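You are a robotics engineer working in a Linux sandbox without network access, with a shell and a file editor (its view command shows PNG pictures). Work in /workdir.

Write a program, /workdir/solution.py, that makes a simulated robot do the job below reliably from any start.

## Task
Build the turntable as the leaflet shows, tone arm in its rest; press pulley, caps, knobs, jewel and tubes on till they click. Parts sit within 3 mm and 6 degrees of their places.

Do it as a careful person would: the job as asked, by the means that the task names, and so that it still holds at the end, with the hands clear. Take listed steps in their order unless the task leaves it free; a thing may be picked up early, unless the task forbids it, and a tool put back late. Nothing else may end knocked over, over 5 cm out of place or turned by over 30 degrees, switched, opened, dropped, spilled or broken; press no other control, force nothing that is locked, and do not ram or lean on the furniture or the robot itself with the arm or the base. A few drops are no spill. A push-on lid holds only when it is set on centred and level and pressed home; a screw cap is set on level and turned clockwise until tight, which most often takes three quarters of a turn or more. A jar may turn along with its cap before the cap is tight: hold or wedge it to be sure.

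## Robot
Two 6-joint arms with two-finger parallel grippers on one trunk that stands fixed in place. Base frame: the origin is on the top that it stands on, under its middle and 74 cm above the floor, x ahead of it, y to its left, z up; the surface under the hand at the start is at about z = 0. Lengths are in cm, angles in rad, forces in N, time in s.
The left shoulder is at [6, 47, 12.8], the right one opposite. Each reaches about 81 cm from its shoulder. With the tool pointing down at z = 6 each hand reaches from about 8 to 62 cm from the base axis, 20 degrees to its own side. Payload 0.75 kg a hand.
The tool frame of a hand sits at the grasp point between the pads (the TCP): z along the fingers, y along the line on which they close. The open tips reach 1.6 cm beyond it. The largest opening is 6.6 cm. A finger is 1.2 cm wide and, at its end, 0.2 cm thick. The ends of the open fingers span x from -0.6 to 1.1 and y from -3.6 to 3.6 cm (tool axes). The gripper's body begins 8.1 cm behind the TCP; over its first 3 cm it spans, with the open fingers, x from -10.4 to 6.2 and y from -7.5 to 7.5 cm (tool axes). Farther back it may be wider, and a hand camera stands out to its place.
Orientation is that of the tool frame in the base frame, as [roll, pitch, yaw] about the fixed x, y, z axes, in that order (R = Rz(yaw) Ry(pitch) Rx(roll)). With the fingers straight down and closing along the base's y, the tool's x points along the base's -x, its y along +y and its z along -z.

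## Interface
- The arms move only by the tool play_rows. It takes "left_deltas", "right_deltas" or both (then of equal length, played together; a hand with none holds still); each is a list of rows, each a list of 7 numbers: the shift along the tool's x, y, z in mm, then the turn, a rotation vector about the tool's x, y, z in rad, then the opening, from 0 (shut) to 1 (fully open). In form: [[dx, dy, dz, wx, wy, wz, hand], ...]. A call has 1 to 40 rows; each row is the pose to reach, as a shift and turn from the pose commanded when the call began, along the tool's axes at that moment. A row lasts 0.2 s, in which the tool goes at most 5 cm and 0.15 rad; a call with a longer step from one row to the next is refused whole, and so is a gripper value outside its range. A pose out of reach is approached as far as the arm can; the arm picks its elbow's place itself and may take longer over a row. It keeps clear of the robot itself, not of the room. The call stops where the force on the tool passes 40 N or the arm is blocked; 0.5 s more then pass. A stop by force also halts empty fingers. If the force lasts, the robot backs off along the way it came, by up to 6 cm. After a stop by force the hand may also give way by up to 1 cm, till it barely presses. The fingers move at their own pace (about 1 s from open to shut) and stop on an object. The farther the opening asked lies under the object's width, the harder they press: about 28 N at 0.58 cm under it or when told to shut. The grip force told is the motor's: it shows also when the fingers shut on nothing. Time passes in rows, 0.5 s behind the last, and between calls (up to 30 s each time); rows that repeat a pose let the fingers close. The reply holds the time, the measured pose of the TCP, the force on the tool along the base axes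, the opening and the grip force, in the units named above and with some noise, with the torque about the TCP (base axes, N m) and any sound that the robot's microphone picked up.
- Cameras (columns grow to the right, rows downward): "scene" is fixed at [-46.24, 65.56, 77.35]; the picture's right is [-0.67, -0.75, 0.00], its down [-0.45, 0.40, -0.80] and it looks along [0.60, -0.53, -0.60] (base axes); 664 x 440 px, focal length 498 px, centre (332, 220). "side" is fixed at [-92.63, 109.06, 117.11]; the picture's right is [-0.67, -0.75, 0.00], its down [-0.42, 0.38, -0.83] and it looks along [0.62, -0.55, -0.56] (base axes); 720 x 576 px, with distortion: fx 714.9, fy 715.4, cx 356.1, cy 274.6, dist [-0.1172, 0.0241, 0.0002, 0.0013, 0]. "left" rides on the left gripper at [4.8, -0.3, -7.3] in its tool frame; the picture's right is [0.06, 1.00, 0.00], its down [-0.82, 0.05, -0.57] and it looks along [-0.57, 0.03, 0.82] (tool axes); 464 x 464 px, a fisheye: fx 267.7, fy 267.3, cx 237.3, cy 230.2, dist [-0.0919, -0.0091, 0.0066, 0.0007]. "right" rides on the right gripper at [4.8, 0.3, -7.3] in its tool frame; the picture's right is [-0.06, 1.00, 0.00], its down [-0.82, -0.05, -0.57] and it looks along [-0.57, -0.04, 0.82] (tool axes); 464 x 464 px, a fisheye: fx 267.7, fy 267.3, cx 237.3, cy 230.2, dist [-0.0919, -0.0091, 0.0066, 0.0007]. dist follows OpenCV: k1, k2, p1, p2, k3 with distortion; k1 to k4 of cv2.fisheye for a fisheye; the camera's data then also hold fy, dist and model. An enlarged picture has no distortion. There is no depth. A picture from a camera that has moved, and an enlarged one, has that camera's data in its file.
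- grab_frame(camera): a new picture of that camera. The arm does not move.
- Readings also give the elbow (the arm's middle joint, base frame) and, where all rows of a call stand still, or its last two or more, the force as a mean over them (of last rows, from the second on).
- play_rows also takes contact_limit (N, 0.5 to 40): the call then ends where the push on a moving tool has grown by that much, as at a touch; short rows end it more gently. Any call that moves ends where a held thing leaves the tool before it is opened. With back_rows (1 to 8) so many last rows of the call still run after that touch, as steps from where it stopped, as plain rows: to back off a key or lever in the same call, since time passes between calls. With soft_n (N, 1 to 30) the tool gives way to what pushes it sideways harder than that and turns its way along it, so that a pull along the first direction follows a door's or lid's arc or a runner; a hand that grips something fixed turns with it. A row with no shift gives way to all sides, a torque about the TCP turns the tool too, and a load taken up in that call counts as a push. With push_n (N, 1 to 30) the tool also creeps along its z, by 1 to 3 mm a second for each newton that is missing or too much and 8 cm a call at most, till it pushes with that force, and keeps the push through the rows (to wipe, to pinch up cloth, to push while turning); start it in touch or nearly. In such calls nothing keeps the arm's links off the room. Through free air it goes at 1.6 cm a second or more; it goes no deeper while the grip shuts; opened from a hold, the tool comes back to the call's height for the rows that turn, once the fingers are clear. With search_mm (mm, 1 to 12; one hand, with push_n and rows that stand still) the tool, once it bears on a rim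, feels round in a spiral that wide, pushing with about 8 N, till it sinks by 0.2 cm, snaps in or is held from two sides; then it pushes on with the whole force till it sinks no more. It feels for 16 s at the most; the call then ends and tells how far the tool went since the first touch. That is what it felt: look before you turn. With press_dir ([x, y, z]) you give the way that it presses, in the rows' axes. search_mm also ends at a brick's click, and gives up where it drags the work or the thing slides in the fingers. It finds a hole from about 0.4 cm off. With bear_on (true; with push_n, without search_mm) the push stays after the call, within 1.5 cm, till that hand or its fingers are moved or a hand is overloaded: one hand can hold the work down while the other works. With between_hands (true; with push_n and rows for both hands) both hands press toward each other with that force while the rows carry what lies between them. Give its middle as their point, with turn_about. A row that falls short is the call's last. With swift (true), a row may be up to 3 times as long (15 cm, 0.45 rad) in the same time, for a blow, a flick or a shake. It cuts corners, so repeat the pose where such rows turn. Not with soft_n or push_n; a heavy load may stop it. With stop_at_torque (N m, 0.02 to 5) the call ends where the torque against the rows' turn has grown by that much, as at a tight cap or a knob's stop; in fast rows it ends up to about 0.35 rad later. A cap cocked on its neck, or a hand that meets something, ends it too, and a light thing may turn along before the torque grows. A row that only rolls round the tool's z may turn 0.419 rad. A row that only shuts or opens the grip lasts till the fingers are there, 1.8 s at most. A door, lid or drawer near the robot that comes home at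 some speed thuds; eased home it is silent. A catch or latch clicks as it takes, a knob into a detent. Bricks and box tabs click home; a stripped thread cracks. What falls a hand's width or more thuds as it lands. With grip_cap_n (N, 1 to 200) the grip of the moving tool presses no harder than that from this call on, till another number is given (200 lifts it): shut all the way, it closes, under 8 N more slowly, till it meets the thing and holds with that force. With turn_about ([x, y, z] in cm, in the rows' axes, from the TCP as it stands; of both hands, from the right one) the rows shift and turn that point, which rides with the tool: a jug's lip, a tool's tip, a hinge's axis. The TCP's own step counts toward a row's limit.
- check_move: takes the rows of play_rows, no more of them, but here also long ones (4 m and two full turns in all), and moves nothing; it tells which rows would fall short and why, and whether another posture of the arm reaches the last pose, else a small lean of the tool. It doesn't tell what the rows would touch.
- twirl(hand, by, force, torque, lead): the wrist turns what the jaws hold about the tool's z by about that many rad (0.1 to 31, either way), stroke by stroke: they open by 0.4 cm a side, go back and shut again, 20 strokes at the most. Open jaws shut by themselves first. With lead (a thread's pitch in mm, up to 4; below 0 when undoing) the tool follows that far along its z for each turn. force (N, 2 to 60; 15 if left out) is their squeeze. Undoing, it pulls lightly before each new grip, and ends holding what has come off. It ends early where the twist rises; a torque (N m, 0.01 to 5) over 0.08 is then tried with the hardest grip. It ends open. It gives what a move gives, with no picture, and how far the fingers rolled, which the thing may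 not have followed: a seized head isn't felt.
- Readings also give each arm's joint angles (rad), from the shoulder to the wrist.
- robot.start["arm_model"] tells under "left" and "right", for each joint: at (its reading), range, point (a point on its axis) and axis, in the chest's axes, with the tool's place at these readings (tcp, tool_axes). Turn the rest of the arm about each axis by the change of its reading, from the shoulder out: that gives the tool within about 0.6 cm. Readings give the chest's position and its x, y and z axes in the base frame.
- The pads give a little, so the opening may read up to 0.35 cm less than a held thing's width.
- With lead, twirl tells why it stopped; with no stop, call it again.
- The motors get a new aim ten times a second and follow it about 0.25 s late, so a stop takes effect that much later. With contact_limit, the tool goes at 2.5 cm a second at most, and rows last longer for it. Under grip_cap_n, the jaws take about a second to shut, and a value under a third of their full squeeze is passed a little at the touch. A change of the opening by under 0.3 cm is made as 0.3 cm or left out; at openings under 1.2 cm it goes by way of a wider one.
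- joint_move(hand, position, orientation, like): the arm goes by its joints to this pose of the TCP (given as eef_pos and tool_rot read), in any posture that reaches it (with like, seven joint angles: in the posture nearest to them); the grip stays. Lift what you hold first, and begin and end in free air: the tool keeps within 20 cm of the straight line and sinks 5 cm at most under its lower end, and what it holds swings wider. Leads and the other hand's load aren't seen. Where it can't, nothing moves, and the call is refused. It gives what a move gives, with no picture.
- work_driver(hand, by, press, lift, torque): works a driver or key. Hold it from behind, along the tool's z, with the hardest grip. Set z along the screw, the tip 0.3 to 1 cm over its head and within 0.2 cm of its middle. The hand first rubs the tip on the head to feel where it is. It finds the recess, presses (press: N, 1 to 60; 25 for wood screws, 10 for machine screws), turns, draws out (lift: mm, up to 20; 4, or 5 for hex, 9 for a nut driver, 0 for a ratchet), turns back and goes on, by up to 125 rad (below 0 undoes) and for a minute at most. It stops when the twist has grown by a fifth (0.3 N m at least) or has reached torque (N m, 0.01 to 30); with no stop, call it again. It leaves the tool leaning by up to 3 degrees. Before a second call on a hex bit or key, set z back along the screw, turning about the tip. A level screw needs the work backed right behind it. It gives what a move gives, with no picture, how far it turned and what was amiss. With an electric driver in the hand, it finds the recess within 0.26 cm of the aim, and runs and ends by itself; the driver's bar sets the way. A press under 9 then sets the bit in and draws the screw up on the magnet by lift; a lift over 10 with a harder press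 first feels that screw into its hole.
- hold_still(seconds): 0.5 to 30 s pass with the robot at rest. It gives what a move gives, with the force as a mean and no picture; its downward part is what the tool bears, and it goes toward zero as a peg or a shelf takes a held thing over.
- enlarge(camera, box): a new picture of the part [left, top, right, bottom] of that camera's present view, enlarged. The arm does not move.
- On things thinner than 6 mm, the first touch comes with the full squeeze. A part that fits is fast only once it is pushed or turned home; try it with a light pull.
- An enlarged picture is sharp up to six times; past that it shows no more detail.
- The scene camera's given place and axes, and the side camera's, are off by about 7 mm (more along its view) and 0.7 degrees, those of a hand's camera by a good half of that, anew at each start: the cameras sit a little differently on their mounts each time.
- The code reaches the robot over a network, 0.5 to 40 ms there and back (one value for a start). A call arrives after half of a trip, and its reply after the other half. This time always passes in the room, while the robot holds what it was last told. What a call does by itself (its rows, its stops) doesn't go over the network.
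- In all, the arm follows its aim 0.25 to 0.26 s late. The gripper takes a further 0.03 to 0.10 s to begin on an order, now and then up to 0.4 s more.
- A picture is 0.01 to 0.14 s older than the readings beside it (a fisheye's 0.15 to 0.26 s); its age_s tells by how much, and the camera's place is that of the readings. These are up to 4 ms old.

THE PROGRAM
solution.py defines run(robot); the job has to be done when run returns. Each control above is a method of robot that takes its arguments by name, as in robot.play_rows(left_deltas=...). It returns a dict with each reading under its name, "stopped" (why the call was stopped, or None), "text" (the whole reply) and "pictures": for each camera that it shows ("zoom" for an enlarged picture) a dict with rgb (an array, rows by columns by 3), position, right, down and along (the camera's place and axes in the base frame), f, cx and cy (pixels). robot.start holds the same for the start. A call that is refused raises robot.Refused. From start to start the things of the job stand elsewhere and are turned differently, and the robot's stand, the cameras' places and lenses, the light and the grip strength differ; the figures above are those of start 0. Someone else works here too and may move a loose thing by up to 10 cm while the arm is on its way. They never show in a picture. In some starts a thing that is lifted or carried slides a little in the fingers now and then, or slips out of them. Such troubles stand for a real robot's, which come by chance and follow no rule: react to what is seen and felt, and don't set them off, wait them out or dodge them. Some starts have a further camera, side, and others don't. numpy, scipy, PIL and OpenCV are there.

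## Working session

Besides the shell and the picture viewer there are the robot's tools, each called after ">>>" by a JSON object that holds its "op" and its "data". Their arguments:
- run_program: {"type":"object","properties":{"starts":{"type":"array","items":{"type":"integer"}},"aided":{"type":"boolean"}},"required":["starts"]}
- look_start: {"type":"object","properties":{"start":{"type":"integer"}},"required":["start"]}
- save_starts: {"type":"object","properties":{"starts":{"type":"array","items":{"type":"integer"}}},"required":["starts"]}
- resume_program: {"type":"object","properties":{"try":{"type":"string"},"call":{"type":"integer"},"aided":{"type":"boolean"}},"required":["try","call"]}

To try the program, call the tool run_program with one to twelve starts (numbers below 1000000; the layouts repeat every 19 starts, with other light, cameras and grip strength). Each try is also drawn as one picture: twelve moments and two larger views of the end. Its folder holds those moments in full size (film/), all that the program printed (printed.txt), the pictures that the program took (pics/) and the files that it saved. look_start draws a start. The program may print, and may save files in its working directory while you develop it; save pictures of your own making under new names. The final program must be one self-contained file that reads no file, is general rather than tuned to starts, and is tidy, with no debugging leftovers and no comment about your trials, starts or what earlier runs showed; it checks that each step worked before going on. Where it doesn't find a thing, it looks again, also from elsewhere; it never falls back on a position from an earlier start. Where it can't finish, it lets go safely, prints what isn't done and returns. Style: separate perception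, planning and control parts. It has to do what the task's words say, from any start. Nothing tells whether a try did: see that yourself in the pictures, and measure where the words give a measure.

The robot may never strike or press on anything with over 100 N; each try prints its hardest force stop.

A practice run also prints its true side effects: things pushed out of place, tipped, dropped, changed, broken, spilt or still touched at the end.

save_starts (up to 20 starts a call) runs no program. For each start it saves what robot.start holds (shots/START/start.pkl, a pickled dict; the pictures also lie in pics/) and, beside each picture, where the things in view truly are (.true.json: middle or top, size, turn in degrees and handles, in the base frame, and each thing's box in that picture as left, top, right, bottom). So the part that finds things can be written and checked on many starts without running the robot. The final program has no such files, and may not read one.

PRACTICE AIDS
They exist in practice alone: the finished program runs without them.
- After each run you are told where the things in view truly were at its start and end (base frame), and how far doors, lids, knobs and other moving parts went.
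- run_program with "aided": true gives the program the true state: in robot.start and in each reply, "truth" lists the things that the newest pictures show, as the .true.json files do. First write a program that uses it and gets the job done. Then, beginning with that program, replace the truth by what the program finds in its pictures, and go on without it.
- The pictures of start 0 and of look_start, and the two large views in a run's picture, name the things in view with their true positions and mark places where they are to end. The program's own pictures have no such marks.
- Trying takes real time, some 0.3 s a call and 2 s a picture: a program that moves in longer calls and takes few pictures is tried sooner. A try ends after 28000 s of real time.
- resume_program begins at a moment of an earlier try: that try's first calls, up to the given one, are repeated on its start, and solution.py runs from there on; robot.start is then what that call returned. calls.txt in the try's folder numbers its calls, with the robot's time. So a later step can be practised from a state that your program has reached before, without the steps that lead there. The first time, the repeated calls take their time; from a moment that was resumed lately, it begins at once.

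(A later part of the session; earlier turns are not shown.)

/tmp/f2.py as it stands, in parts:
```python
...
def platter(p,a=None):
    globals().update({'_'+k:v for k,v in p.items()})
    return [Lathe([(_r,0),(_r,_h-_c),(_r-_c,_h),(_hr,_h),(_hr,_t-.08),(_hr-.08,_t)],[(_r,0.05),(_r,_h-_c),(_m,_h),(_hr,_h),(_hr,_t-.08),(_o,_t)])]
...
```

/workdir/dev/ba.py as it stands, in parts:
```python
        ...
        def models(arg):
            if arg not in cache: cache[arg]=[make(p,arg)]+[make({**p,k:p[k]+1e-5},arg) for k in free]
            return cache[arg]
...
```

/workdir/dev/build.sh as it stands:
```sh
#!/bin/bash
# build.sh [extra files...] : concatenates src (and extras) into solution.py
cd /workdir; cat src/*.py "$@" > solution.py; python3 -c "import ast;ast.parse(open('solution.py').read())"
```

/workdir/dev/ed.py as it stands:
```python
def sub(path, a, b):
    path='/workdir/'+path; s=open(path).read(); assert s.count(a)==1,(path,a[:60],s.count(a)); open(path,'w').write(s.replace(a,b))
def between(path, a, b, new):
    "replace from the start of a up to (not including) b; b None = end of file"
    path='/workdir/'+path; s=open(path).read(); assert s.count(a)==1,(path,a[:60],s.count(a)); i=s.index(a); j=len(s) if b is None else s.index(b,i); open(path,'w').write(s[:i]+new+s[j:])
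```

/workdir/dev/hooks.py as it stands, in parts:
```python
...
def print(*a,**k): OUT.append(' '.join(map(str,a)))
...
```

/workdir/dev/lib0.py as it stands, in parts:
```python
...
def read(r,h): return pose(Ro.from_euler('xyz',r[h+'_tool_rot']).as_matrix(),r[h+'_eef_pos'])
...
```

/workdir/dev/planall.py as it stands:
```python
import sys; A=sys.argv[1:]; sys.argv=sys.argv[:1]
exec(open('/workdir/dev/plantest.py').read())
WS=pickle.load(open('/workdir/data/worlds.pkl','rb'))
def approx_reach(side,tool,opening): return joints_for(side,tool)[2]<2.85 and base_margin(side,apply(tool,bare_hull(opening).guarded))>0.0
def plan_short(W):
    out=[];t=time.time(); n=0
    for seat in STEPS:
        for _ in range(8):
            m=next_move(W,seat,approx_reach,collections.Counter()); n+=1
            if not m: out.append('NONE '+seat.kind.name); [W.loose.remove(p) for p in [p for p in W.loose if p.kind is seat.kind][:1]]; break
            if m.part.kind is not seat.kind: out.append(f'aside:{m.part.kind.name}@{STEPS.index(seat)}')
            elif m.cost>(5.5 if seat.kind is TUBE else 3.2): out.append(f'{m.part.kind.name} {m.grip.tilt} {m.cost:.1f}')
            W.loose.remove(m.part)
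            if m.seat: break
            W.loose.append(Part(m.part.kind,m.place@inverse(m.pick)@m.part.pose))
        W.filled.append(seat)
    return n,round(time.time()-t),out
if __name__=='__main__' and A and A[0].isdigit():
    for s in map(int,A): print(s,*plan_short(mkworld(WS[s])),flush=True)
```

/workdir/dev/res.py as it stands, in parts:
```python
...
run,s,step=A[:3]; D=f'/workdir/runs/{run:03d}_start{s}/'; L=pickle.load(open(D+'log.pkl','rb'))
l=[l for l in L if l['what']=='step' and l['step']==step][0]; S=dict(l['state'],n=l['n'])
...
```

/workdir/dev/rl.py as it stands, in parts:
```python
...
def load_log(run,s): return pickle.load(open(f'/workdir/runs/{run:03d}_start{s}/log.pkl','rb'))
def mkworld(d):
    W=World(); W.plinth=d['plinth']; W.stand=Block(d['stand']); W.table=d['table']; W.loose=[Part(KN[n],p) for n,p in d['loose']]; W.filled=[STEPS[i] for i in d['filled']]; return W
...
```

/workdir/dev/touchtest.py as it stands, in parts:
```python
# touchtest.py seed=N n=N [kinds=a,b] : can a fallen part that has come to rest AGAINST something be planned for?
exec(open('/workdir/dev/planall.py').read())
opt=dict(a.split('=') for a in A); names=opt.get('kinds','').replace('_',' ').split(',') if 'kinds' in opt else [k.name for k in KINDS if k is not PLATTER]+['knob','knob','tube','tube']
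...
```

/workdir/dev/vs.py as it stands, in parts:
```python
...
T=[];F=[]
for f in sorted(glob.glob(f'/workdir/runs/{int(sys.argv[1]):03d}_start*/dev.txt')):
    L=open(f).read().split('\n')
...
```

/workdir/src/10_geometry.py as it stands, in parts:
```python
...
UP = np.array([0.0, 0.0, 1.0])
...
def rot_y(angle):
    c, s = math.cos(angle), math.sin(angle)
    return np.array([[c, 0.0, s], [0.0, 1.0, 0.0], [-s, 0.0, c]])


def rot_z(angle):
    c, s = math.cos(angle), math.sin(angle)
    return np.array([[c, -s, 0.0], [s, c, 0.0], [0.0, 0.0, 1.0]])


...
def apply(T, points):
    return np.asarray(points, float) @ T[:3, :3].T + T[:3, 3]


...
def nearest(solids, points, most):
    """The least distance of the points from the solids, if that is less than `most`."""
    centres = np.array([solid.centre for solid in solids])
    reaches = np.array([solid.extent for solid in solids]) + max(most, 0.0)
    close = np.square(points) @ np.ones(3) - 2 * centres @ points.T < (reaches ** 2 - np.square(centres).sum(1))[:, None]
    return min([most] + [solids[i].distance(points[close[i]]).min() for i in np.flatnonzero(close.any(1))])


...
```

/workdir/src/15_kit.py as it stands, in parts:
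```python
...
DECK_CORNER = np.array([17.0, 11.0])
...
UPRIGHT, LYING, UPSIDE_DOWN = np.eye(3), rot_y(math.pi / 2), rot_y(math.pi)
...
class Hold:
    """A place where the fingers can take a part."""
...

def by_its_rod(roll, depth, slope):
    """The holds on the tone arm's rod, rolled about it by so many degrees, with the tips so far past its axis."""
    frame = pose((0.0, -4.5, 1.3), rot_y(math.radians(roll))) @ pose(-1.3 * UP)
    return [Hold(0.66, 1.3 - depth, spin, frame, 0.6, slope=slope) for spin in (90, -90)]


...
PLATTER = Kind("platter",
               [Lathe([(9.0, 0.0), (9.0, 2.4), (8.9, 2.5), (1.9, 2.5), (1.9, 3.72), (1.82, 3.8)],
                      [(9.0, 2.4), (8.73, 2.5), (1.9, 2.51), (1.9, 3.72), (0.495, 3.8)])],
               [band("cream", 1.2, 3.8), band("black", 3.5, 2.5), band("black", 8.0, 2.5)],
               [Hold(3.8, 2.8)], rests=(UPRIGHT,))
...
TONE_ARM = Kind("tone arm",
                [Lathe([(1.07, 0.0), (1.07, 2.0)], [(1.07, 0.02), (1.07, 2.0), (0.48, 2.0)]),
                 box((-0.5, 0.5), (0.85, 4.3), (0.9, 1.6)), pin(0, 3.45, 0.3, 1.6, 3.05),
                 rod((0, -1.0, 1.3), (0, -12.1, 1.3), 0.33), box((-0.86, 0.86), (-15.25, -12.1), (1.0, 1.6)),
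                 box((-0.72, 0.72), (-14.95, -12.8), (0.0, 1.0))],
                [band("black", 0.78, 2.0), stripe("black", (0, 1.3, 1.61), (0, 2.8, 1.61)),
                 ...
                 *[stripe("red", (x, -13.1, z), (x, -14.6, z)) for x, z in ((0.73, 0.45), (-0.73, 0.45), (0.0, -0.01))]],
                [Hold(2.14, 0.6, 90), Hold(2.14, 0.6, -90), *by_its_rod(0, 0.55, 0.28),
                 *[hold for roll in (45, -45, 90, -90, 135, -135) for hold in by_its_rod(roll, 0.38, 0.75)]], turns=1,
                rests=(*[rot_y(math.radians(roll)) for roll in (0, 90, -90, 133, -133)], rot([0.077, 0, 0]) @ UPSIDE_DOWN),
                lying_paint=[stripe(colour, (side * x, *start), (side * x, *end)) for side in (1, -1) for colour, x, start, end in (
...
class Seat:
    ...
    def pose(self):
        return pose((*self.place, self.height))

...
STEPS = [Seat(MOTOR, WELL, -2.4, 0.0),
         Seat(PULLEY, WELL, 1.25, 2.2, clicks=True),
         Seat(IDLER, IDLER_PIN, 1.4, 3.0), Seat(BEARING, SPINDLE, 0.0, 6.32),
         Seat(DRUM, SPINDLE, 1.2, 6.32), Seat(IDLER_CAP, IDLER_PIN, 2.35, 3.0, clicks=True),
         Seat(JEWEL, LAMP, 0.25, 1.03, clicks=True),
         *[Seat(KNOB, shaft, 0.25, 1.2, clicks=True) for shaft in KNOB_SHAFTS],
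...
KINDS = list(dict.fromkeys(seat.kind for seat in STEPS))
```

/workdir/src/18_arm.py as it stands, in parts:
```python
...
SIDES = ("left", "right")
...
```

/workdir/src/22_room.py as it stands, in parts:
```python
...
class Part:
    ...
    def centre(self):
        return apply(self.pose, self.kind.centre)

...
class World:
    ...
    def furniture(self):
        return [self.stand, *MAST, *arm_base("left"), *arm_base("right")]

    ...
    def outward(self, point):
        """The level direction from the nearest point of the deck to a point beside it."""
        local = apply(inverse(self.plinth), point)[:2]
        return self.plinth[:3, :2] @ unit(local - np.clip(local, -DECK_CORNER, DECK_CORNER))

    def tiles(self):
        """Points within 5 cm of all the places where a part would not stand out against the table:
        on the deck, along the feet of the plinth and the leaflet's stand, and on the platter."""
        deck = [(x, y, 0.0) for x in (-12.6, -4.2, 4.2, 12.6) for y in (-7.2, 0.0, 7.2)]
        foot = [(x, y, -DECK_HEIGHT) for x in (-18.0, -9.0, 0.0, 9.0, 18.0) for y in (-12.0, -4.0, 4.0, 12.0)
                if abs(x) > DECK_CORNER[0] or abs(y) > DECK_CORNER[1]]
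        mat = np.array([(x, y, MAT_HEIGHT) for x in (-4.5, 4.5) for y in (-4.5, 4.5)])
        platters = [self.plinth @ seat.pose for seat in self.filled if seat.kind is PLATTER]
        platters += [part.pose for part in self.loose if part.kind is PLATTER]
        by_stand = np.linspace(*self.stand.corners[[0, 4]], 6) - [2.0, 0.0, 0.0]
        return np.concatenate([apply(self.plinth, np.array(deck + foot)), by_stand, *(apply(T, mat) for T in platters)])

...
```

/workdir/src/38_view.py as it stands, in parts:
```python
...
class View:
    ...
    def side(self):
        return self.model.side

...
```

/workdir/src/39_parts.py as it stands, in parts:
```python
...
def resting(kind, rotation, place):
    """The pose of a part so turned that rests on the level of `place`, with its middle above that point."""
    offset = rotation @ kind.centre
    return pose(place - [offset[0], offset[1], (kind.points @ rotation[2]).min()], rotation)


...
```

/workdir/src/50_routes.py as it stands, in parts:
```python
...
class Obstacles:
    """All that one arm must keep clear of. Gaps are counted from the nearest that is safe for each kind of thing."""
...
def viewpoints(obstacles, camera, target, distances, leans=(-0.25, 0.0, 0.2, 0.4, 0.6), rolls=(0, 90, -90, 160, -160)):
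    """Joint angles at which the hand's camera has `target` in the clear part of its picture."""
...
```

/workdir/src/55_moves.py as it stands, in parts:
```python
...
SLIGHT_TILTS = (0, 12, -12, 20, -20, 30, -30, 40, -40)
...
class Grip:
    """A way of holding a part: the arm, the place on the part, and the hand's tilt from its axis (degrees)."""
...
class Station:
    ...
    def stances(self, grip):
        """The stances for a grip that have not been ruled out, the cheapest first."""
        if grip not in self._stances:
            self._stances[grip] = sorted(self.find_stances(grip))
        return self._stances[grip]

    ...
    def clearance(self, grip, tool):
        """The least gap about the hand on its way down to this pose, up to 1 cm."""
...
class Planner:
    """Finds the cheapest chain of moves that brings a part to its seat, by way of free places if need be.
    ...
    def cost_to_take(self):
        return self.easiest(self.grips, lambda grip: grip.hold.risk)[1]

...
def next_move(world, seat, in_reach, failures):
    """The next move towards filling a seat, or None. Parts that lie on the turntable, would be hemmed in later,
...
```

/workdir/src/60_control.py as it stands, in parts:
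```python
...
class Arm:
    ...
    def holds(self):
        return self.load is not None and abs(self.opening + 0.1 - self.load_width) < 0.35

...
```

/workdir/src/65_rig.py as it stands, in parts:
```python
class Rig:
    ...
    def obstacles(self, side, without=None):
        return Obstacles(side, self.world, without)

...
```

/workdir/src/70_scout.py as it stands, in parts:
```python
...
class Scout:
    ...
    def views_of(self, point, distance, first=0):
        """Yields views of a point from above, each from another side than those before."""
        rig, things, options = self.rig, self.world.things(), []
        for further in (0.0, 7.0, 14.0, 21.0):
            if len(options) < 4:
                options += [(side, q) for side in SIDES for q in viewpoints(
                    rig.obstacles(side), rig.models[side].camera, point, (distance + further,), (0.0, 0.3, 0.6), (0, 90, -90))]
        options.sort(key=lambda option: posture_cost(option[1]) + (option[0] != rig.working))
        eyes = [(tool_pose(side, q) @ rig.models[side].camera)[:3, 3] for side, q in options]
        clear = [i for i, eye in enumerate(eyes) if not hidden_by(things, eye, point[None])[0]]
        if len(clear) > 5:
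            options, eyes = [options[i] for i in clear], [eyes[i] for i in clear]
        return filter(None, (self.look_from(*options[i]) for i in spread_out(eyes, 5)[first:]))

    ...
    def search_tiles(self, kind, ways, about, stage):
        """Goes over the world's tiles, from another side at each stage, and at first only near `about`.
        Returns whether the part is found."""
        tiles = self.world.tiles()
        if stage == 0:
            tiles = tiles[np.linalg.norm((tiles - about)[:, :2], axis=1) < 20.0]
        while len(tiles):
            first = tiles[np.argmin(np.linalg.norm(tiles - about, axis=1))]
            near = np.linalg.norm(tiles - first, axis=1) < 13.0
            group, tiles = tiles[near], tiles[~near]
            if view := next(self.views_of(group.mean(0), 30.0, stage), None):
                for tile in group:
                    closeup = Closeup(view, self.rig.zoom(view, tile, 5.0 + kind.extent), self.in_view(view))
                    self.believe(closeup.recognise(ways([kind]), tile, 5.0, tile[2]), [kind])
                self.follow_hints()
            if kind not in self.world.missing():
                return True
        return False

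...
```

View /workdir/runs/044_start60/film.png

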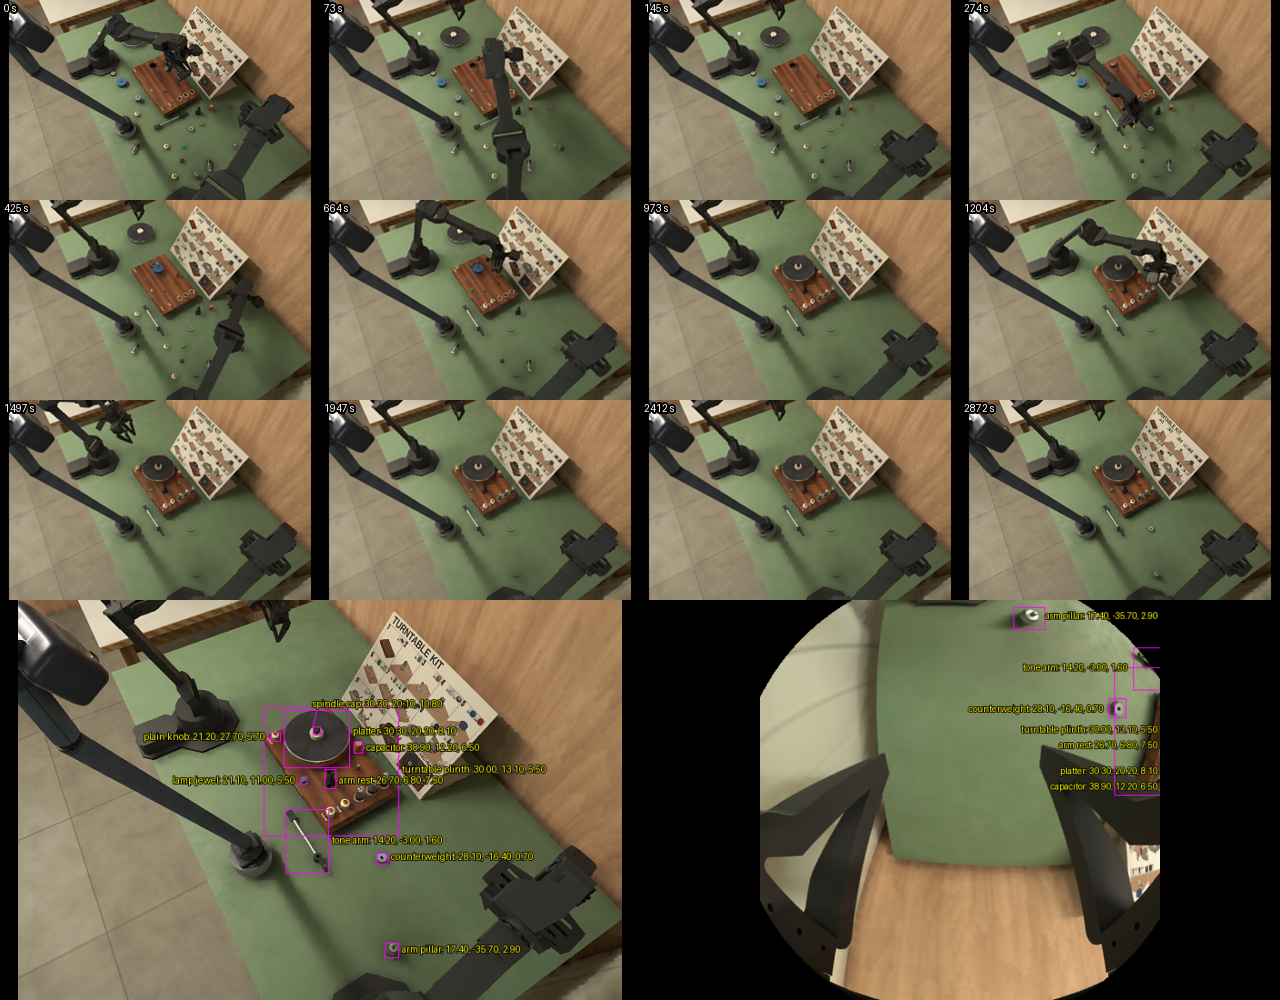

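```bash
cd /workdir && cat > /tmp/e2.py <<'EOF'
exec(open('/workdir/dev/ed.py').read())
sub('src/70_scout.py','''        for further in (0.0, 7.0, 14.0, 21.0):
            if len(options) < 4:
                options += [(side, q) for side in SIDES for q in viewpoints(
                    rig.obstacles(side), rig.models[side].camera, point, (distance + further,), (0.0, 0.3, 0.6), (0, 90, -90))]
''','''        for leans, further in itertools.product(((0.0, 0.3, 0.6), (-0.3, -0.6), (0.9,)), (0.0, 7.0, 14.0, 21.0)):
            if len(options) < 4:
                options += [(side, q) for side in SIDES for q in viewpoints(
                    rig.obstacles(side), rig.models[side].camera, point, (distance + further,), leans, (0, 90, -90))]
''')
sub('src/70_scout.py','''        tiles = self.world.tiles()
''','''        tiles = self.world.tiles(kind)
''')
sub('src/22_room.py','''    def tiles(self):
        """Points within 5 cm of all the places where a part would not stand out against the table:
        on the deck, along the feet of the plinth and the leaflet's stand, and on the platter."""''','''    def tiles(self, kind):
        """Points within 5 cm of all the places where a part would not stand out against the table: on the deck,
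        along the plinth's foot, on the platter and, if it is small, along the foot of the leaflet's stand."""''')
sub('src/22_room.py','''np.linspace(*self.stand.corners[[0, 4]], 6) - [2.0, 0.0, 0.0]''','''np.linspace(*self.stand.corners[[0, 4]], 6 if kind.extent < 1.6 else 0) - [2.0, 0.0, 0.0]''')
sub('src/15_kit.py','''                [Hold(2.14, 0.6, 90), Hold(2.14, 0.6, -90), *by_its_rod(0, 0.55, 0.28),
''','''                [Hold(2.14, 0.6, 90), Hold(2.14, 0.6, -90), *by_its_rod(0, 0.55, 0.28),
                 *[Hold(0.6, 1.8, spin, pose((0.0, 3.45, 0.0)), 1.5) for spin in (0, 180)],
''')
EOF
python3 /tmp/e2.py; dev/build.sh dev/hooks.py; cat > /tmp/t11.py <<'EOF'
exec(open('/workdir/dev/planall.py').read())
print([(k.name,round(float(k.extent),1)) for k in KINDS])
L=load_log(44,69); l=[l for l in L if l['what']=='move'][1]; W=mkworld(l['world']); p=[p for p in W.loose if p.kind is TONE_ARM][0]
P=Planner(W,p,approx_reach,collections.Counter())
for g in P.grips:
    if S:=P.start.stances(g):
        c=max(P.start.clearance(g,s.tool) for s in S)
        if c>0: print(g.side[0],TONE_ARM.holds.index(g.hold),g.tilt,round(c,2),end=' | ')
m=next_move(W,STEPS[0],approx_reach,collections.Counter()); print(m.part.kind.name,m.grip.tilt,m.cost)
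cam=[l for l in L if l['what']=='look'][0]['view']['nominal']
O={s:Obstacles(s,W) for s in SIDES}
def count(point):
    o=[]
    for leans, further in itertools.product(((0.0, 0.3, 0.6), (-0.3, -0.6), (0.9,)), (0.0, 7.0, 14.0, 21.0)):
        if len(o)<4: o+=[q for s in SIDES for q in viewpoints(O[s],cam,point,(20+further,),leans,(0,90,-90))]
    return len(o)
print(W.table)
for x in range(-4,68,6): print(f'{x:3d}',''.join(str(min(9,count(np.array([x,y,1.])))) for y in range(-74,80,6)),flush=True)
EOF
python3 /tmp/t11.py; cat dev/res.py
```

```text
[('motor', 2.7), ('motor pulley', 1.0), ('idler wheel', 1.8), ('thrust bearing', 1.2), ('drive drum', 2.9), ('idler cap', 0.9), ('lamp jewel', 1.0), ('knob', 1.5), ('capacitor', 2.1), ('tube', 2.8), ('platter', 9.2), ('spindle cap', 1.1), ('arm rest', 3.3), ('arm pillar', 3.2), ('tone arm', 9.8), ('counterweight', 1.4)]
motor 0 1.1391620121957409
((np.float64(-7.5), np.float64(75.0)), (np.float64(-61.5), np.float64(78.5)))
 -4 00004568565557556464144555
  2 00006464545794667554544445
  8 00005464658999998554454446
 14 00003466469999999648455455
 20 00005444679999999765446856
 26 00005444799999999664645654
 32 00004666699999998666666584
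 38 00004667999999989976667744
 44 00036999999999999999999886
 50 00016999999999899999999845
 56 00006999964767766679999844
 62 00015876695466866647876665
# res.py run start step [until] [call=N] : builds solution.py that resumes at the beginning of that step,
# or (call=N) at the look numbered N within it with the world as logged then; prints the call number
import sys,pickle,base64,zlib,os
opt=dict(a.split('=') for a in sys.argv if '=' in a); A=[int(a) for a in sys.argv[1:] if '=' not in a]
run,s,step=A[:3]; D=f'/workdir/runs/{run:03d}_start{s}/'; L=pickle.load(open(D+'log.pkl','rb'))
l=[l for l in L if l['what']=='step' and l['step']==step][0]; S=dict(l['state'],n=l['n'])
if 'call' in opt:
    n=S['n']=int(opt['call']); C=pickle.load(open(D+'calls.pkl','rb'))[:n]; S['world']=[l for l in L if l['n']<=n][-1]['world']; S['unclicked']=[step]
    for c in C[l['n']:]:
        if 'aim2' in c: S['arms'][c['side']].update(aim=c['aim2'],jaws=c['op']/6.6); S['working']=c['side']
open('/tmp/resume.py','w').write("RESUME=%r\n"%base64.b64encode(zlib.compress(pickle.dumps(S))).decode()+(f"DEV['until']={A[3]}\n" if len(A)>3 else ''))
os.system('/workdir/dev/build.sh dev/hooks.py /tmp/resume.py '+opt.get('extra','')); print(f'{run:03d}_start{s}',S['n'])
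```

```bash
cd /workdir && cat > /tmp/t12.py <<'EOF'
exec(open('/workdir/dev/planall.py').read())
L=load_log(44,69); l=[l for l in L if l['what']=='move'][1]; W=mkworld(l['world']); p=[p for p in W.loose if p.kind is TONE_ARM][0]
pickle.dump(l['world'],open('/tmp/w69.pkl','wb'))
print(apply(p.pose,np.array([[0,3.45,0],[0,0,0],[0,-14,0.]])).round(1),W.stand.corners[[0,4]].round(1))
P=Planner(W,p,approx_reach,collections.Counter())
H={'pin':[Hold(0.6, 1.8, spin, pose((0.0, 3.45, 0.0)), 1.5) for spin in range(0,360,30)],
   'rod10':[Hold(0.66, .75, spin, pose((0.0, -10.5, 0.0)), 1.5) for spin in (90,-90)],
   'rod8':[Hold(0.66, .75, spin, pose((0.0, -8.0, 0.0)), 1.5) for spin in (90,-90)],
   'head':[Hold(1.72, .6, spin, pose((0.0, -13.7, 0.0)), 1.5) for spin in (90,-90)],
   'roll20':by_its_rod(20,.5,.5)+by_its_rod(-20,.5,.5),'roll12':by_its_rod(12,.5,.5)+by_its_rod(-12,.5,.5)}
for n,hs in H.items():
  print(n,end=': ')
  for h in hs:
   for side in SIDES:
    for tilt in SLIGHT_TILTS:
     g=Grip(side,h,tilt)
     if S:=P.start.stances(g):
        c=max(P.start.clearance(g,s.tool) for s in S)
        if c>-.3: print(g.side[0],h.spin,g.tilt,round(c,2),end=' | ')
  print()
EOF
python3 /tmp/t12.py
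```

```text
[[45.   2.8  0. ]
 [45.5  6.2  0. ]
 [47.1 20.1  0. ]] [[ 53.1 -14.7   0. ]
 [ 53.9  27.7   0. ]]
pin: l 0 0 -0.06 | l 60 12 -0.0 | l 60 20 0.11 | l 60 30 0.18 | l 60 40 0.04 | l 90 12 -0.21 | r 120 -30 -0.14 | r 120 -40 -0.04 | l 180 12 -0.11 | l 240 -12 -0.22 | l 240 -20 -0.16 | l 270 -12 -0.24 | l 270 -20 -0.3 | l 300 0 -0.18 | r 300 30 0.07 | r 300 40 0.06 | 
rod10: l 90 0 0.24 | l 90 12 0.36 | l 90 -12 0.17 | l 90 20 0.25 | l 90 -20 0.09 | l 90 30 0.09 | l 90 40 -0.24 | l -90 0 0.29 | l -90 12 0.1 | l -90 -12 0.37 | l -90 20 -0.08 | l -90 -20 0.42 | l -90 -30 0.18 | l -90 -40 -0.22 | 
rod8: l 90 0 0.07 | l 90 12 0.16 | l 90 -12 -0.09 | l 90 20 0.16 | l 90 30 -0.11 | l -90 0 0.07 | l -90 12 -0.08 | l -90 -12 0.16 | l -90 20 -0.2 | l -90 -20 0.21 | l -90 -30 0.08 | 
head: l 90 0 0.07 | l 90 12 0.2 | l 90 -12 0.0 | l 90 20 0.1 | l 90 -20 -0.06 | l 90 30 -0.06 | l -90 0 0.13 | l -90 12 -0.07 | l -90 -12 0.2 | l -90 20 -0.23 | l -90 -20 0.25 | l -90 -30 0.01 | 
roll20: 
roll12: l 90 0 0.54 | l 90 12 0.54 | l 90 20 0.46 | l 90 30 -0.0 | l -90 0 0.43 | l -90 -12 0.54 | l -90 -20 0.37 | l -90 -30 -0.11 | 
```

```bash
cd /workdir && cat > /tmp/e3.py <<'EOF'
exec(open('/workdir/dev/ed.py').read())
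sub('src/15_kit.py','''                 *[Hold(0.6, 1.8, spin, pose((0.0, 3.45, 0.0)), 1.5) for spin in (0, 180)],
''','')
EOF
python3 /tmp/e3.py; cat > dev/wall.py <<'EOF'
# wall.py kindprefix count : how many parts lying against the plinth's walls can be taken
exec(open('/workdir/dev/planall.py').read())
def samples(kind,count,seed=0,rests=None):
    R=np.random.default_rng(seed); out=0
    while out<count:
        W=mkworld(WS[int(R.choice(list(WS)))]); due=[i for i,s in enumerate(STEPS) if s.kind is kind][-1]
        stage=due if R.random()<.6 else 0; W.filled=list(STEPS[:stage]); W.loose=[]
        rs=rests or kind.rests; rest=int(R.integers(len(rs))); wall=int(R.integers(4)); n=rot_z(wall*math.pi/2)[:,0]; t=rot_z(wall*math.pi/2)[:,1]
        heading=R.integers(4)*math.pi/2+R.normal()*(.15 if R.random()<.6 else 1.)
        rotn=rot_z(heading)@rs[rest]; pts=(kind.points-kind.centre)@rotn.T; half=abs(n[:2])@DECK_CORNER
        c=n*(half-(pts@n).min()+R.uniform(0,.6))+t*R.uniform(-1,1)*(abs(t[:2])@DECK_CORNER)
        p=Part(kind,resting(kind,W.plinth[:3,:3]@rotn,apply(W.plinth,c)*[1,1,0]))
        if nearest(W.furniture(),apply(p.pose,kind.points),1)<0.2: continue
        W.loose=[p]; out+=1; yield W,p,rest,stage,('far' if W.outward(p.centre)[0]>.7 else 'near' if W.outward(p.centre)[0]<-.7 else 'side')
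def study(kind,count):
    bad=collections.Counter()
    for W,p,rest,stage,where in samples(kind,count):
        if Planner(W,p,approx_reach,collections.Counter()).cost_to_take()==math.inf: bad[f'{where} r{rest}']+=1
    print(kind.name,sum(bad.values()),'/',count,dict(sorted(bad.items())),flush=True)
if A and A[0]=='all':
    for k in KINDS[int(A[2])::2]:
        if k is not PLATTER: study(k,int(A[1]))
EOF
(timeout 560 python3 dev/wall.py all 40 0 > /tmp/w0.txt &  timeout 560 python3 dev/wall.py all 40 1 > /tmp/w1.txt; wait); cat /tmp/w0.txt /tmp/w1.txt; sed -n 150,199p src/15_kit.py
```

```text
motor 3 / 40 {'far r1': 2, 'near r1': 1}
idler wheel 2 / 40 {'far r0': 1, 'near r0': 1}
drive drum 0 / 40 {}
lamp jewel 18 / 40 {'far r0': 1, 'far r2': 2, 'far r3': 3, 'near r1': 1, 'near r2': 2, 'side r0': 1, 'side r2': 7, 'side r3': 1}
capacitor 5 / 40 {'far r0': 1, 'far r2': 3, 'near r1': 1}
arm rest 19 / 40 {'far r1': 2, 'far r2': 3, 'near r1': 2, 'near r2': 1, 'side r1': 4, 'side r2': 7}
tone arm 5 / 40 {'far r3': 1, 'near r2': 1, 'near r3': 1, 'near r4': 1, 'side r0': 1}
motor pulley 19 / 40 {'far r0': 1, 'far r2': 2, 'far r3': 3, 'near r1': 1, 'near r2': 2, 'near r3': 1, 'side r0': 1, 'side r2': 7, 'side r3': 1}
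thrust bearing 5 / 40 {'far r0': 1, 'far r1': 2, 'near r0': 1, 'side r1': 1}
idler cap 20 / 40 {'far r0': 1, 'far r2': 2, 'far r3': 3, 'near r1': 1, 'near r2': 2, 'near r3': 2, 'side r0': 1, 'side r2': 7, 'side r3': 1}
knob 15 / 40 {'far r0': 1, 'far r2': 2, 'far r3': 3, 'near r1': 1, 'near r2': 2, 'side r2': 6}
tube 5 / 40 {'far r0': 1, 'far r1': 3, 'near r0': 1}
spindle cap 16 / 40 {'far r0': 1, 'far r2': 2, 'far r3': 3, 'near r1': 1, 'near r2': 2, 'side r2': 7}
arm pillar 5 / 40 {'far r0': 1, 'far r1': 2, 'near r0': 1, 'side r1': 1}
counterweight 5 / 40 {'far r0': 1, 'far r1': 2, 'near r0': 1, 'side r1': 1}
        return np.concatenate([points for _, points in paint]), [colour for colour, points in paint for _ in points]


MOTOR = Kind("motor",
             [Lathe([(1.5, 0.0), (1.6, 0.1), (1.6, 3.3), (1.5, 3.4)], [(1.6, 0.1), (1.6, 3.3), (1.5, 3.4), (0.42, 3.42)]),
              pin(0, 0, 0.2, 3.4, 4.6)],
             [band("steel", 1.2, 3.4), band("steel", 0.7, 3.4), band("brass", 0.3, 3.42)], [Hold(3.2, 2.65)],
             lying_paint=gleam("steel", 1.6, 0.1, 3.3) + gleam("steel", 0.2, 3.4, 4.38), polished=True)
PULLEY = Kind("motor pulley", cap(0.74, 1.35, 0.22),
              [band("brass", 0.25, 1.35), band("brass", 0.59, 1.2), band("brass", 0.74, 0.5), *underside("brass", 0.55)],
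              [Hold(1.5, 0.35)], rests=CAP_RESTS, lying_paint=[*gleam("brass", 0.74, 0.06, 1.05), band("hole", 0.12, -0.01)])
IDLER = Kind("idler wheel", wheel(1.74, 0.9, 0.435, 1.2),
             faces("steel", 0.8, 0.9) + faces("black", 1.46, 0.9) + [band("black", 1.74, 0.45)],
             [Hold(3.48, 0.25)], reversible=True)
BEARING = Kind("thrust bearing", wheel(1.1, 1.2, 0.495),
               faces("steel", 0.77, 1.2), [Hold(2.2, 0.35)], reversible=True,
               lying_paint=gleam("steel", 1.1, 0.06, 1.14), polished=True)
DRUM = Kind("drive drum", wheel(2.7, 2.5, 0.495, chamfer=0.1),
            faces("blue", 1.0, 2.5) + faces("blue", 2.2, 2.5) + [band("blue", 2.7, 1.2)],
            [Hold(5.4, 1.4)], reversible=True)
IDLER_CAP = Kind("idler cap", cap(0.7, 1.12, 0.31),
                 [band("red", 0.2, 1.12), band("red", 0.55, 0.97), band("red", 0.7, 0.4), *underside("red", 0.55)],
                 [Hold(1.4, 0.22)], rests=CAP_RESTS)
JEWEL = Kind("lamp jewel", cap(0.8, 1.4, 0.42),
             [band("green", 0.25, 1.4), band("green", 0.65, 1.25), band("green", 0.8, 0.5), *underside("green", 0.65)],
             [Hold(1.6, 0.35)], rests=CAP_RESTS)
KNOB = Kind("knob", cap(1.16, 1.78, 0.33, 0.7, chamfer=0.0),
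            [band("brass", 0.4, 1.78), band("cream", 1.0, 1.64), band("cream", 1.16, 0.9), *underside("cream", 0.8)],
            [Hold(2.3, 0.5)], rests=CAP_RESTS)
CAPACITOR = Kind("capacitor",
                 [Lathe([(0.9, 0.0), (1.0, 0.1), (1.0, 3.7), (0.9, 3.8)], [(1.0, 0.1), (0.9, 3.8), (0.7, 3.8)])],
                 [band("steel", 0.4, 3.8), band("orange", 0.82, 3.8), band("orange", 1.0, 3.0), band("orange", 1.0, 2.0),
                  band("orange", 0.5, -0.01)],
                 [Hold(2.0, 2.0)], rests=(UPRIGHT, LYING, UPSIDE_DOWN),
                 lying_paint=[band("orange", 1.0, 1.0), band("orange", 1.0, 2.8),
                              *[band(colour, r, z) for r in (0.25, 0.45) for colour, z in (("orange", -0.01), ("dull", 3.8))]])
TUBE = Kind("tube",
            [Lathe([(1.0, 0.0), (1.1, 0.15), (1.1, 1.6), (1.06, 1.6), (1.06, 4.26)], [(1.0, 0.0), (1.1, 1.6)]),
             Ball((0.0, 0.0, 4.26), 1.06)],
            [band("brown", 1.1, 0.5), band("brown", 1.1, 1.15), band("glass", 1.06, 2.4), band("glass", 1.06, 3.4)],
            [Hold(2.12, 2.3), *by_its_ends(5.32, 1.06, (22, -22))])
PLATTER = Kind("platter",
               [Lathe([(9.0, 0.0), (9.0, 2.4), (8.9, 2.5), (1.9, 2.5), (1.9, 3.72), (1.82, 3.8)],
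                      [(9.0, 2.4), (8.73, 2.5), (1.9, 2.51), (1.9, 3.72), (0.495, 3.8)])],
               [band("cream", 1.2, 3.8), band("black", 3.5, 2.5), band("black", 8.0, 2.5)],
               [Hold(3.8, 2.8)], rests=(UPRIGHT,))
SPINDLE_CAP = Kind("spindle cap", cap(0.96, 1.36, 0.39),
                   [band("black", 0.35, 1.36), band("black", 0.8, 1.22), band("black", 0.96, 0.5), *underside("black", 0.7)],
                   [Hold(1.92, 0.35)], rests=CAP_RESTS)
REST = Kind("arm rest",
```

```bash
cd /workdir && for r in 037 041 044; do grep -H "does not hold\|left the tool" runs/${r}_*/dev.txt | sed 's/runs\///; s/\/dev.txt//; s/the held thing.*//; s/does not hold.*//' | tr '\n' ';' | sed 's/  */ /g'; echo; done; grep -h "trying" runs/044_*/dev.txt runs/041_*/dev.txt | sort | uniq -c | sort -rn
```

```text
037_start40: ! 163 insert stopped in row 8 (left hand): ;037_start40:drive drum: the left hand ;037_start41: ! 533 insert stopped in row 6 (right hand): ;037_start41:arm pillar: the right hand ;037_start44: ! 65 insert stopped in row 7 (left hand): ;037_start44:motor: the left hand ;037_start44:motor: the left hand ;037_start44: ! 566 insert stopped in row 16 (left hand): ;037_start44:motor: the left hand ;037_start47: ! 397 insert stopped in row 9 (left hand): ;037_start47:platter: the left hand ;037_start47: ! 567 insert stopped in row 6 (left hand): ;037_start47:counterweight: the left hand ;

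044_start69: ! 79 put_down stopped in row 8 (left hand): ;044_start69:motor: the left hand ;044_start69: ! 112 insert stopped in row 8 (left hand): ;044_start69:motor: the left hand ;
      3 tone arm: it seems to lie out of reach; trying again
      2 tube: the right arm was stopped; trying again
      2 motor: the left hand does not hold the part; trying again
      1 tube: the plinth is not where it was; trying again
      1 platter: the plinth is not where it was; trying again
      1 motor: it does not go onto its seat; trying again
      1 arm pillar: the right arm was stopped; trying again
```

```bash
cd /workdir && grep -H -B3 -A3 "arm was stopped" runs/044_*/dev.txt runs/041_*/dev.txt | grep -v start60 | cut -c1-210; cat > /tmp/t13.py <<'EOF'
exec(open('/workdir/dev/wall.py').read())
base=list(TONE_ARM.holds)
def rod_at(y,roll,depth,slope): 
    frame = pose((0.0, y, 1.3), rot_y(math.radians(roll))) @ pose(-1.3 * UP)
    return [Hold(0.66, 1.3 - depth, spin, frame, 0.6, slope=slope) for spin in (90, -90)]
sets={'base':base,'12':rod_at(-4.5,12,.5,.5)+rod_at(-4.5,-12,.5,.5),'7':rod_at(-4.5,7,.5,.5)+rod_at(-4.5,-7,.5,.5),'20':rod_at(-4.5,20,.5,.5)+rod_at(-4.5,-20,.5,.5),'y9':rod_at(-9,0,.55,.28)}
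for W,p,rest,stage,where in samples(TONE_ARM,70,1,[UPRIGHT]):
    ok=[]
    for n,h in sets.items():
        TONE_ARM.holds=h
        if Planner(W,p,approx_reach,collections.Counter()).cost_to_take()<math.inf:
            ok.append(n)
            if n=='base': break
    if ok!=['base']: print(where,stage,p.centre.round(0),ok)
EOF
python3 /tmp/t13.py
```

```text
--
runs/044_start71/dev.txt- move  right 180 -50 ly relay [18.59, -44.0, 1.06] cost 7.11 cpu 2
runs/044_start71/dev.txt- hover 0.64 [18.49, -44.2, 1.02]
runs/044_start71/dev.txt-   ! short 385 pick ached as far as the arm can: row 7 (row 7: the arm would meet the robot's body; short by 0.3 cm and 0.0 rad) | right joints allow a turn about the tool's z of: [0.0,
runs/044_start71/dev.txt:tube: the right arm was stopped; trying again
runs/044_start71/dev.txt-   jump right 388 [-0.39, -0.55, -1.17, 0.18, 0.1, 1.02]
runs/044_start71/dev.txt-  hint tube t90 [18.5, -44.2, 1.1]  e0.55 c0.79 g0.84=0.67 call 392
runs/044_start71/dev.txt-  verdict 1 tube t90 [18.5, -44.2, 1.0]  0.65 0.27 call 395
--
runs/041_start52/dev.txt- move  right 180 -50 ly relay [18.62, -44.1, 1.07] cost 7.07 cpu 2
runs/041_start52/dev.txt- hover 0.61 [18.5, -44.2, 1.03]
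runs/041_start52/dev.txt-   ! short 382 pick ached as far as the arm can: row 8 (row 8: the arm would meet the robot's body; short by 0.3 cm and 0.0 rad) | right joints allow a turn about the tool's z of: [0.0,
runs/041_start52/dev.txt:tube: the right arm was stopped; trying again
runs/041_start52/dev.txt-   jump right 385 [-0.42, -0.66, -0.89, 0.09, 0.09, 0.17]
runs/041_start52/dev.txt-  hint tube t90 [18.5, -44.2, 1.1]  e0.49 c0.83 g0.95=0.65 call 389
runs/041_start52/dev.txt-  verdict 1 tube t90 [18.5, -44.2, 1.0]  0.69 0.26 call 392
near 0 [ 5. -4.  2.] ['y9']
far 18 [47.  7.  2.] ['20']
near 0 [16. 28.  2.] ['12', '20', 'y9']
far 0 [45.  1.  2.] ['20']
near 0 [-1. -8.  2.] ['12', '20', 'y9']
near 18 [17. 15.  2.] ['12', '20']
side 18 [ 28. -11.   2.] ['12', '7', '20']
near 18 [21. 27.  2.] ['y9']
side 0 [ 31. -18.   2.] ['20']
far 18 [46. 11.  2.] ['12', '7', '20', 'y9']
side 0 [26. -9.  2.] ['12', '7', '20', 'y9']
side 18 [40. 29.  2.] ['20']
near 0 [ 6. 17.  2.] ['20']
side 18 [ 25. -21.   2.] ['20']
near 18 [ 7. 19.  2.] ['y9']
near 18 [7. 7. 2.] []
side 18 [ 36. -11.   2.] ['12', '20']
far 18 [45.  3.  2.] []
far 18 [45. -3.  2.] []
side 18 [33. -8.  2.] ['20']
side 18 [28. -6.  2.] ['12', '20']
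side 18 [35. -9.  2.] ['20']
```

```bash
cd /workdir && cat > /tmp/e4.py <<'EOF'
exec(open('/workdir/dev/ed.py').read())
sub('src/15_kit.py','''def by_its_rod(roll, depth, slope):
    """The holds on the tone arm's rod, rolled about it by so many degrees, with the tips so far past its axis."""
    frame = pose((0.0, -4.5, 1.3), rot_y(math.radians(roll))) @ pose(-1.3 * UP)
    return [Hold(0.66, 1.3 - depth, spin, frame, 0.6, slope=slope) for spin in (90, -90)]
''','''def by_its_rod(along, rolls, depth, slope):
    """The holds on the tone arm's rod, so far `along` it and rolled about it by so many degrees, with the tips
    `depth` past its axis."""
    frames = [pose((0.0, -along, 1.3), rot_y(math.radians(roll))) @ pose(-1.3 * UP) for roll in rolls]
    return [Hold(0.66, 1.3 - depth, spin, frame, 0.6, slope=slope) for frame in frames for spin in (90, -90)]
''')
sub('src/15_kit.py','''                [Hold(2.14, 0.6, 90), Hold(2.14, 0.6, -90), *by_its_rod(0, 0.55, 0.28),
                 *[hold for roll in (45, -45, 90, -90, 135, -135) for hold in by_its_rod(roll, 0.38, 0.75)]], turns=1,
''','''                [Hold(2.14, 0.6, 90), Hold(2.14, 0.6, -90),
                 *by_its_rod(4.5, (0,), 0.55, 0.28), *by_its_rod(9.0, (0,), 0.55, 0.28),
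                 *by_its_rod(4.5, (12, -12, 20, -20), 0.5, 0.5),
                 *by_its_rod(4.5, (45, -45, 90, -90, 135, -135), 0.38, 0.75)], turns=1,
''')
EOF
python3 /tmp/e4.py; python3 dev/res.py 44 69 1
```

```text
044_start69 161
```

>>> {"op": "resume_program", "data": {"try": "044_start69", "call": 161}}

```text
start 69: the program ran to its end; ended at 1245 s after 507 calls; force stops 0; side effects: none; picture: runs/045_start69/film.png
truly, at the start (base frame, cm): turntable plinth middle [32.8, 10.2, 5.5], turned -91.0 degrees; motor middle [12.3, 24.0, 2.3], turned 99.0 degrees; idler wheel middle [17.1, 32.8, 0.5], turned 1.0 degrees; thrust bearing middle [25.1, 42.3, 0.6], turned -21.0 degrees; drive drum middle [38.7, 53.8, 1.3], turned 55.0 degrees; platter middle [38.0, 38.5, 1.9], turned -90.0 degrees; counterweight middle [17.2, 3.8, 0.7], turned 102.0 degrees; arm rest middle [43.1, -21.1, 2.9], turned -168.0 degrees; arm pillar middle [25.3, -19.6, 2.9], turned 131.0 degrees; capacitor middle [24.2, -45.7, 1.9], turned -151.0 degrees; tone arm middle [47.3, 12.9, 1.6], turned 180.0 degrees; motor pulley middle [49.2, -1.6, 0.7], turned -137.0 degrees; idler cap middle [16.2, -31.4, 0.6], turned -47.0 degrees; spindle cap middle [40.0, -29.7, 0.7], turned -177.0 degrees; lamp jewel middle [15.4, -10.9, 0.7], turned -164.0 degrees; plain knob middle [32.4, -42.2, 0.9], turned -14.0 degrees
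truly, at the end (base frame, cm): turntable plinth middle [32.7, 10.2, 5.5], turned -91.0 degrees; motor middle [33.4, 23.0, 4.5], turned 124.0 degrees; idler wheel middle [35.4, 21.3, 6.5], turned -32.0 degrees; drive drum middle [33.4, 17.1, 7.0], turned -36.0 degrees; platter middle [33.3, 17.2, 8.1], turned -122.0 degrees; counterweight middle [41.4, 3.8, 11.0], turned 131.0 degrees; arm rest middle [29.1, 4.1, 7.5], turned -92.0 degrees; arm pillar middle [38.1, 3.9, 7.5], turned 129.0 degrees; capacitor middle [41.5, 8.9, 6.5], turned -47.0 degrees; tone arm middle [32.6, 4.1, 10.1], turned -92.0 degrees; idler cap middle [35.4, 21.3, 7.5], turned -122.0 degrees; spindle cap middle [33.4, 17.2, 10.8], turned -103.0 degrees; lamp jewel middle [23.7, 8.6, 5.5], turned -179.0 degrees; plain knob middle [28.7, -3.5, 5.7], turned 30.0 degrees; plain knob middle [24.7, 25.2, 5.7], turned 95.0 degrees; plain knob middle [24.3, -3.5, 5.7], turned -16.0 degrees
The turntable is built.
```

```bash
cd /workdir && head -8 runs/045_start69/dev.txt | cut -c1-150; grep -A6 "^18 tone" runs/045_start69/dev.txt | cut -c1-150;  grep -B6 -A12 "plinth is not where\|plinth did not" runs/044_*/dev.txt | cut -c1-170 | head -50; python3 dev/res.py 44 60 17
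```

```text
1 motor pulley call 163
 move tone arm left 90 12 up relay [46.11, 11.63, 1.53] cost 3.52 cpu 4
 hover 0.58 [46.11, 11.38, 1.42]
 held 0.44 [-0.07, -0.02, -0.03] [0.0, 1.0, 0.0]
 move  left 0 20 up seat [49.34, -1.26, 0.68] cost 2.45 cpu 1
 hover 0.72 [49.17, -1.16, 0.7]
 held 0.56 [-0.01, 0.02, -0.04] [0.0, -0.0, -0.0]
 down [0.11, -0.15, 1.4] [0.49, 0.13] [-0.01, -0.05]
18 tone arm call 636
 move  left 90 0 up seat [10.0, 15.97, 1.53] cost 1.11 cpu 0
 hover 0.71 [10.23, 15.76, 1.61]
 held 0.45 [0.01, -0.0, -0.05] [0.0, 1.0, -1.0]
 down [0.04, -0.01, 2.15] [1.12, -0.08] [0.06, 0.02]
 press 0,-1,3 (6,2,-8)  4,-4,10 (3,1,-24)  0,1,3 (4,3,-23)  
 after 0.52 0.1 [-0.0, -0.0, 0.03] [0.0, 0.0, -0.0]
044_start60 523
```

>>> {"op": "resume_program", "data": {"try": "044_start60", "call": 523}}

```text
start 60: the program ran to its end; ended at 1161 s after 96 calls; force stops 0; side effects: none; picture: runs/046_start60/film.png
truly, at the start (base frame, cm): turntable plinth middle [30.0, 13.2, 5.5], turned -88.0 degrees; motor middle [13.0, 11.6, 2.3], turned -114.0 degrees; idler wheel middle [8.5, 35.1, 0.5], turned -22.0 degrees; thrust bearing middle [13.9, 69.9, 0.6], turned 71.0 degrees; drive drum middle [10.0, 26.0, 1.3], turned -65.0 degrees; platter middle [32.1, 55.2, 1.9], turned 12.0 degrees; counterweight middle [28.1, -16.4, 0.7], turned -57.0 degrees; arm rest middle [36.4, -10.7, 2.9], turned -108.0 degrees; arm pillar middle [17.4, -35.7, 2.9], turned -147.0 degrees; capacitor middle [43.6, -11.9, 1.9], turned 98.0 degrees; tone arm middle [22.1, -7.5, 1.6], turned -93.0 degrees; motor pulley middle [34.5, -17.0, 0.7], turned 150.0 degrees; idler cap middle [54.2, -16.2, 0.6], turned 130.0 degrees; spindle cap middle [15.7, -27.4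, 0.7], turned -48.0 degrees; lamp jewel middle [20.0, -22.0, 0.7], turned 141.0 degrees; plain knob middle [8.4, 4.4, 0.9], turned 167.0 degrees
truly, at the end (base frame, cm): turntable plinth middle [30.0, 13.1, 5.5], turned -88.0 degrees; motor middle [30.1, 25.9, 4.5], turned -98.0 degrees; idler wheel middle [32.0, 24.3, 6.5], turned 54.0 degrees; thrust bearing middle [30.2, 20.1, 5.2], turned -61.0 degrees; drive drum middle [30.3, 20.1, 7.0], turned -63.0 degrees; platter middle [30.3, 20.2, 8.1], turned -47.0 degrees; counterweight middle [39.0, 7.2, 11.0], turned -100.0 degrees; arm rest middle [26.7, 6.8, 7.5], turned -88.0 degrees; arm pillar middle [35.7, 7.1, 7.5], turned 56.0 degrees; capacitor middle [38.9, 12.2, 6.5], turned 115.0 degrees; tone arm middle [30.2, 7.0, 10.1], turned -89.0 degrees; motor pulley middle [30.1, 25.9, 6.5], turned -179.0 degrees; idler cap middle [32.1, 24.3, 7.5], turned -107.0 degrees; spindle cap middle [30.3, 20.1, 10.8], turned -150.0 degrees; lamp jewel middle [21.1, 11.0, 5.5], turned 128.0 degrees; plain knob middle [21.2, 27.7, 5.7], turned 124.0 degrees
The turntable is built.
```

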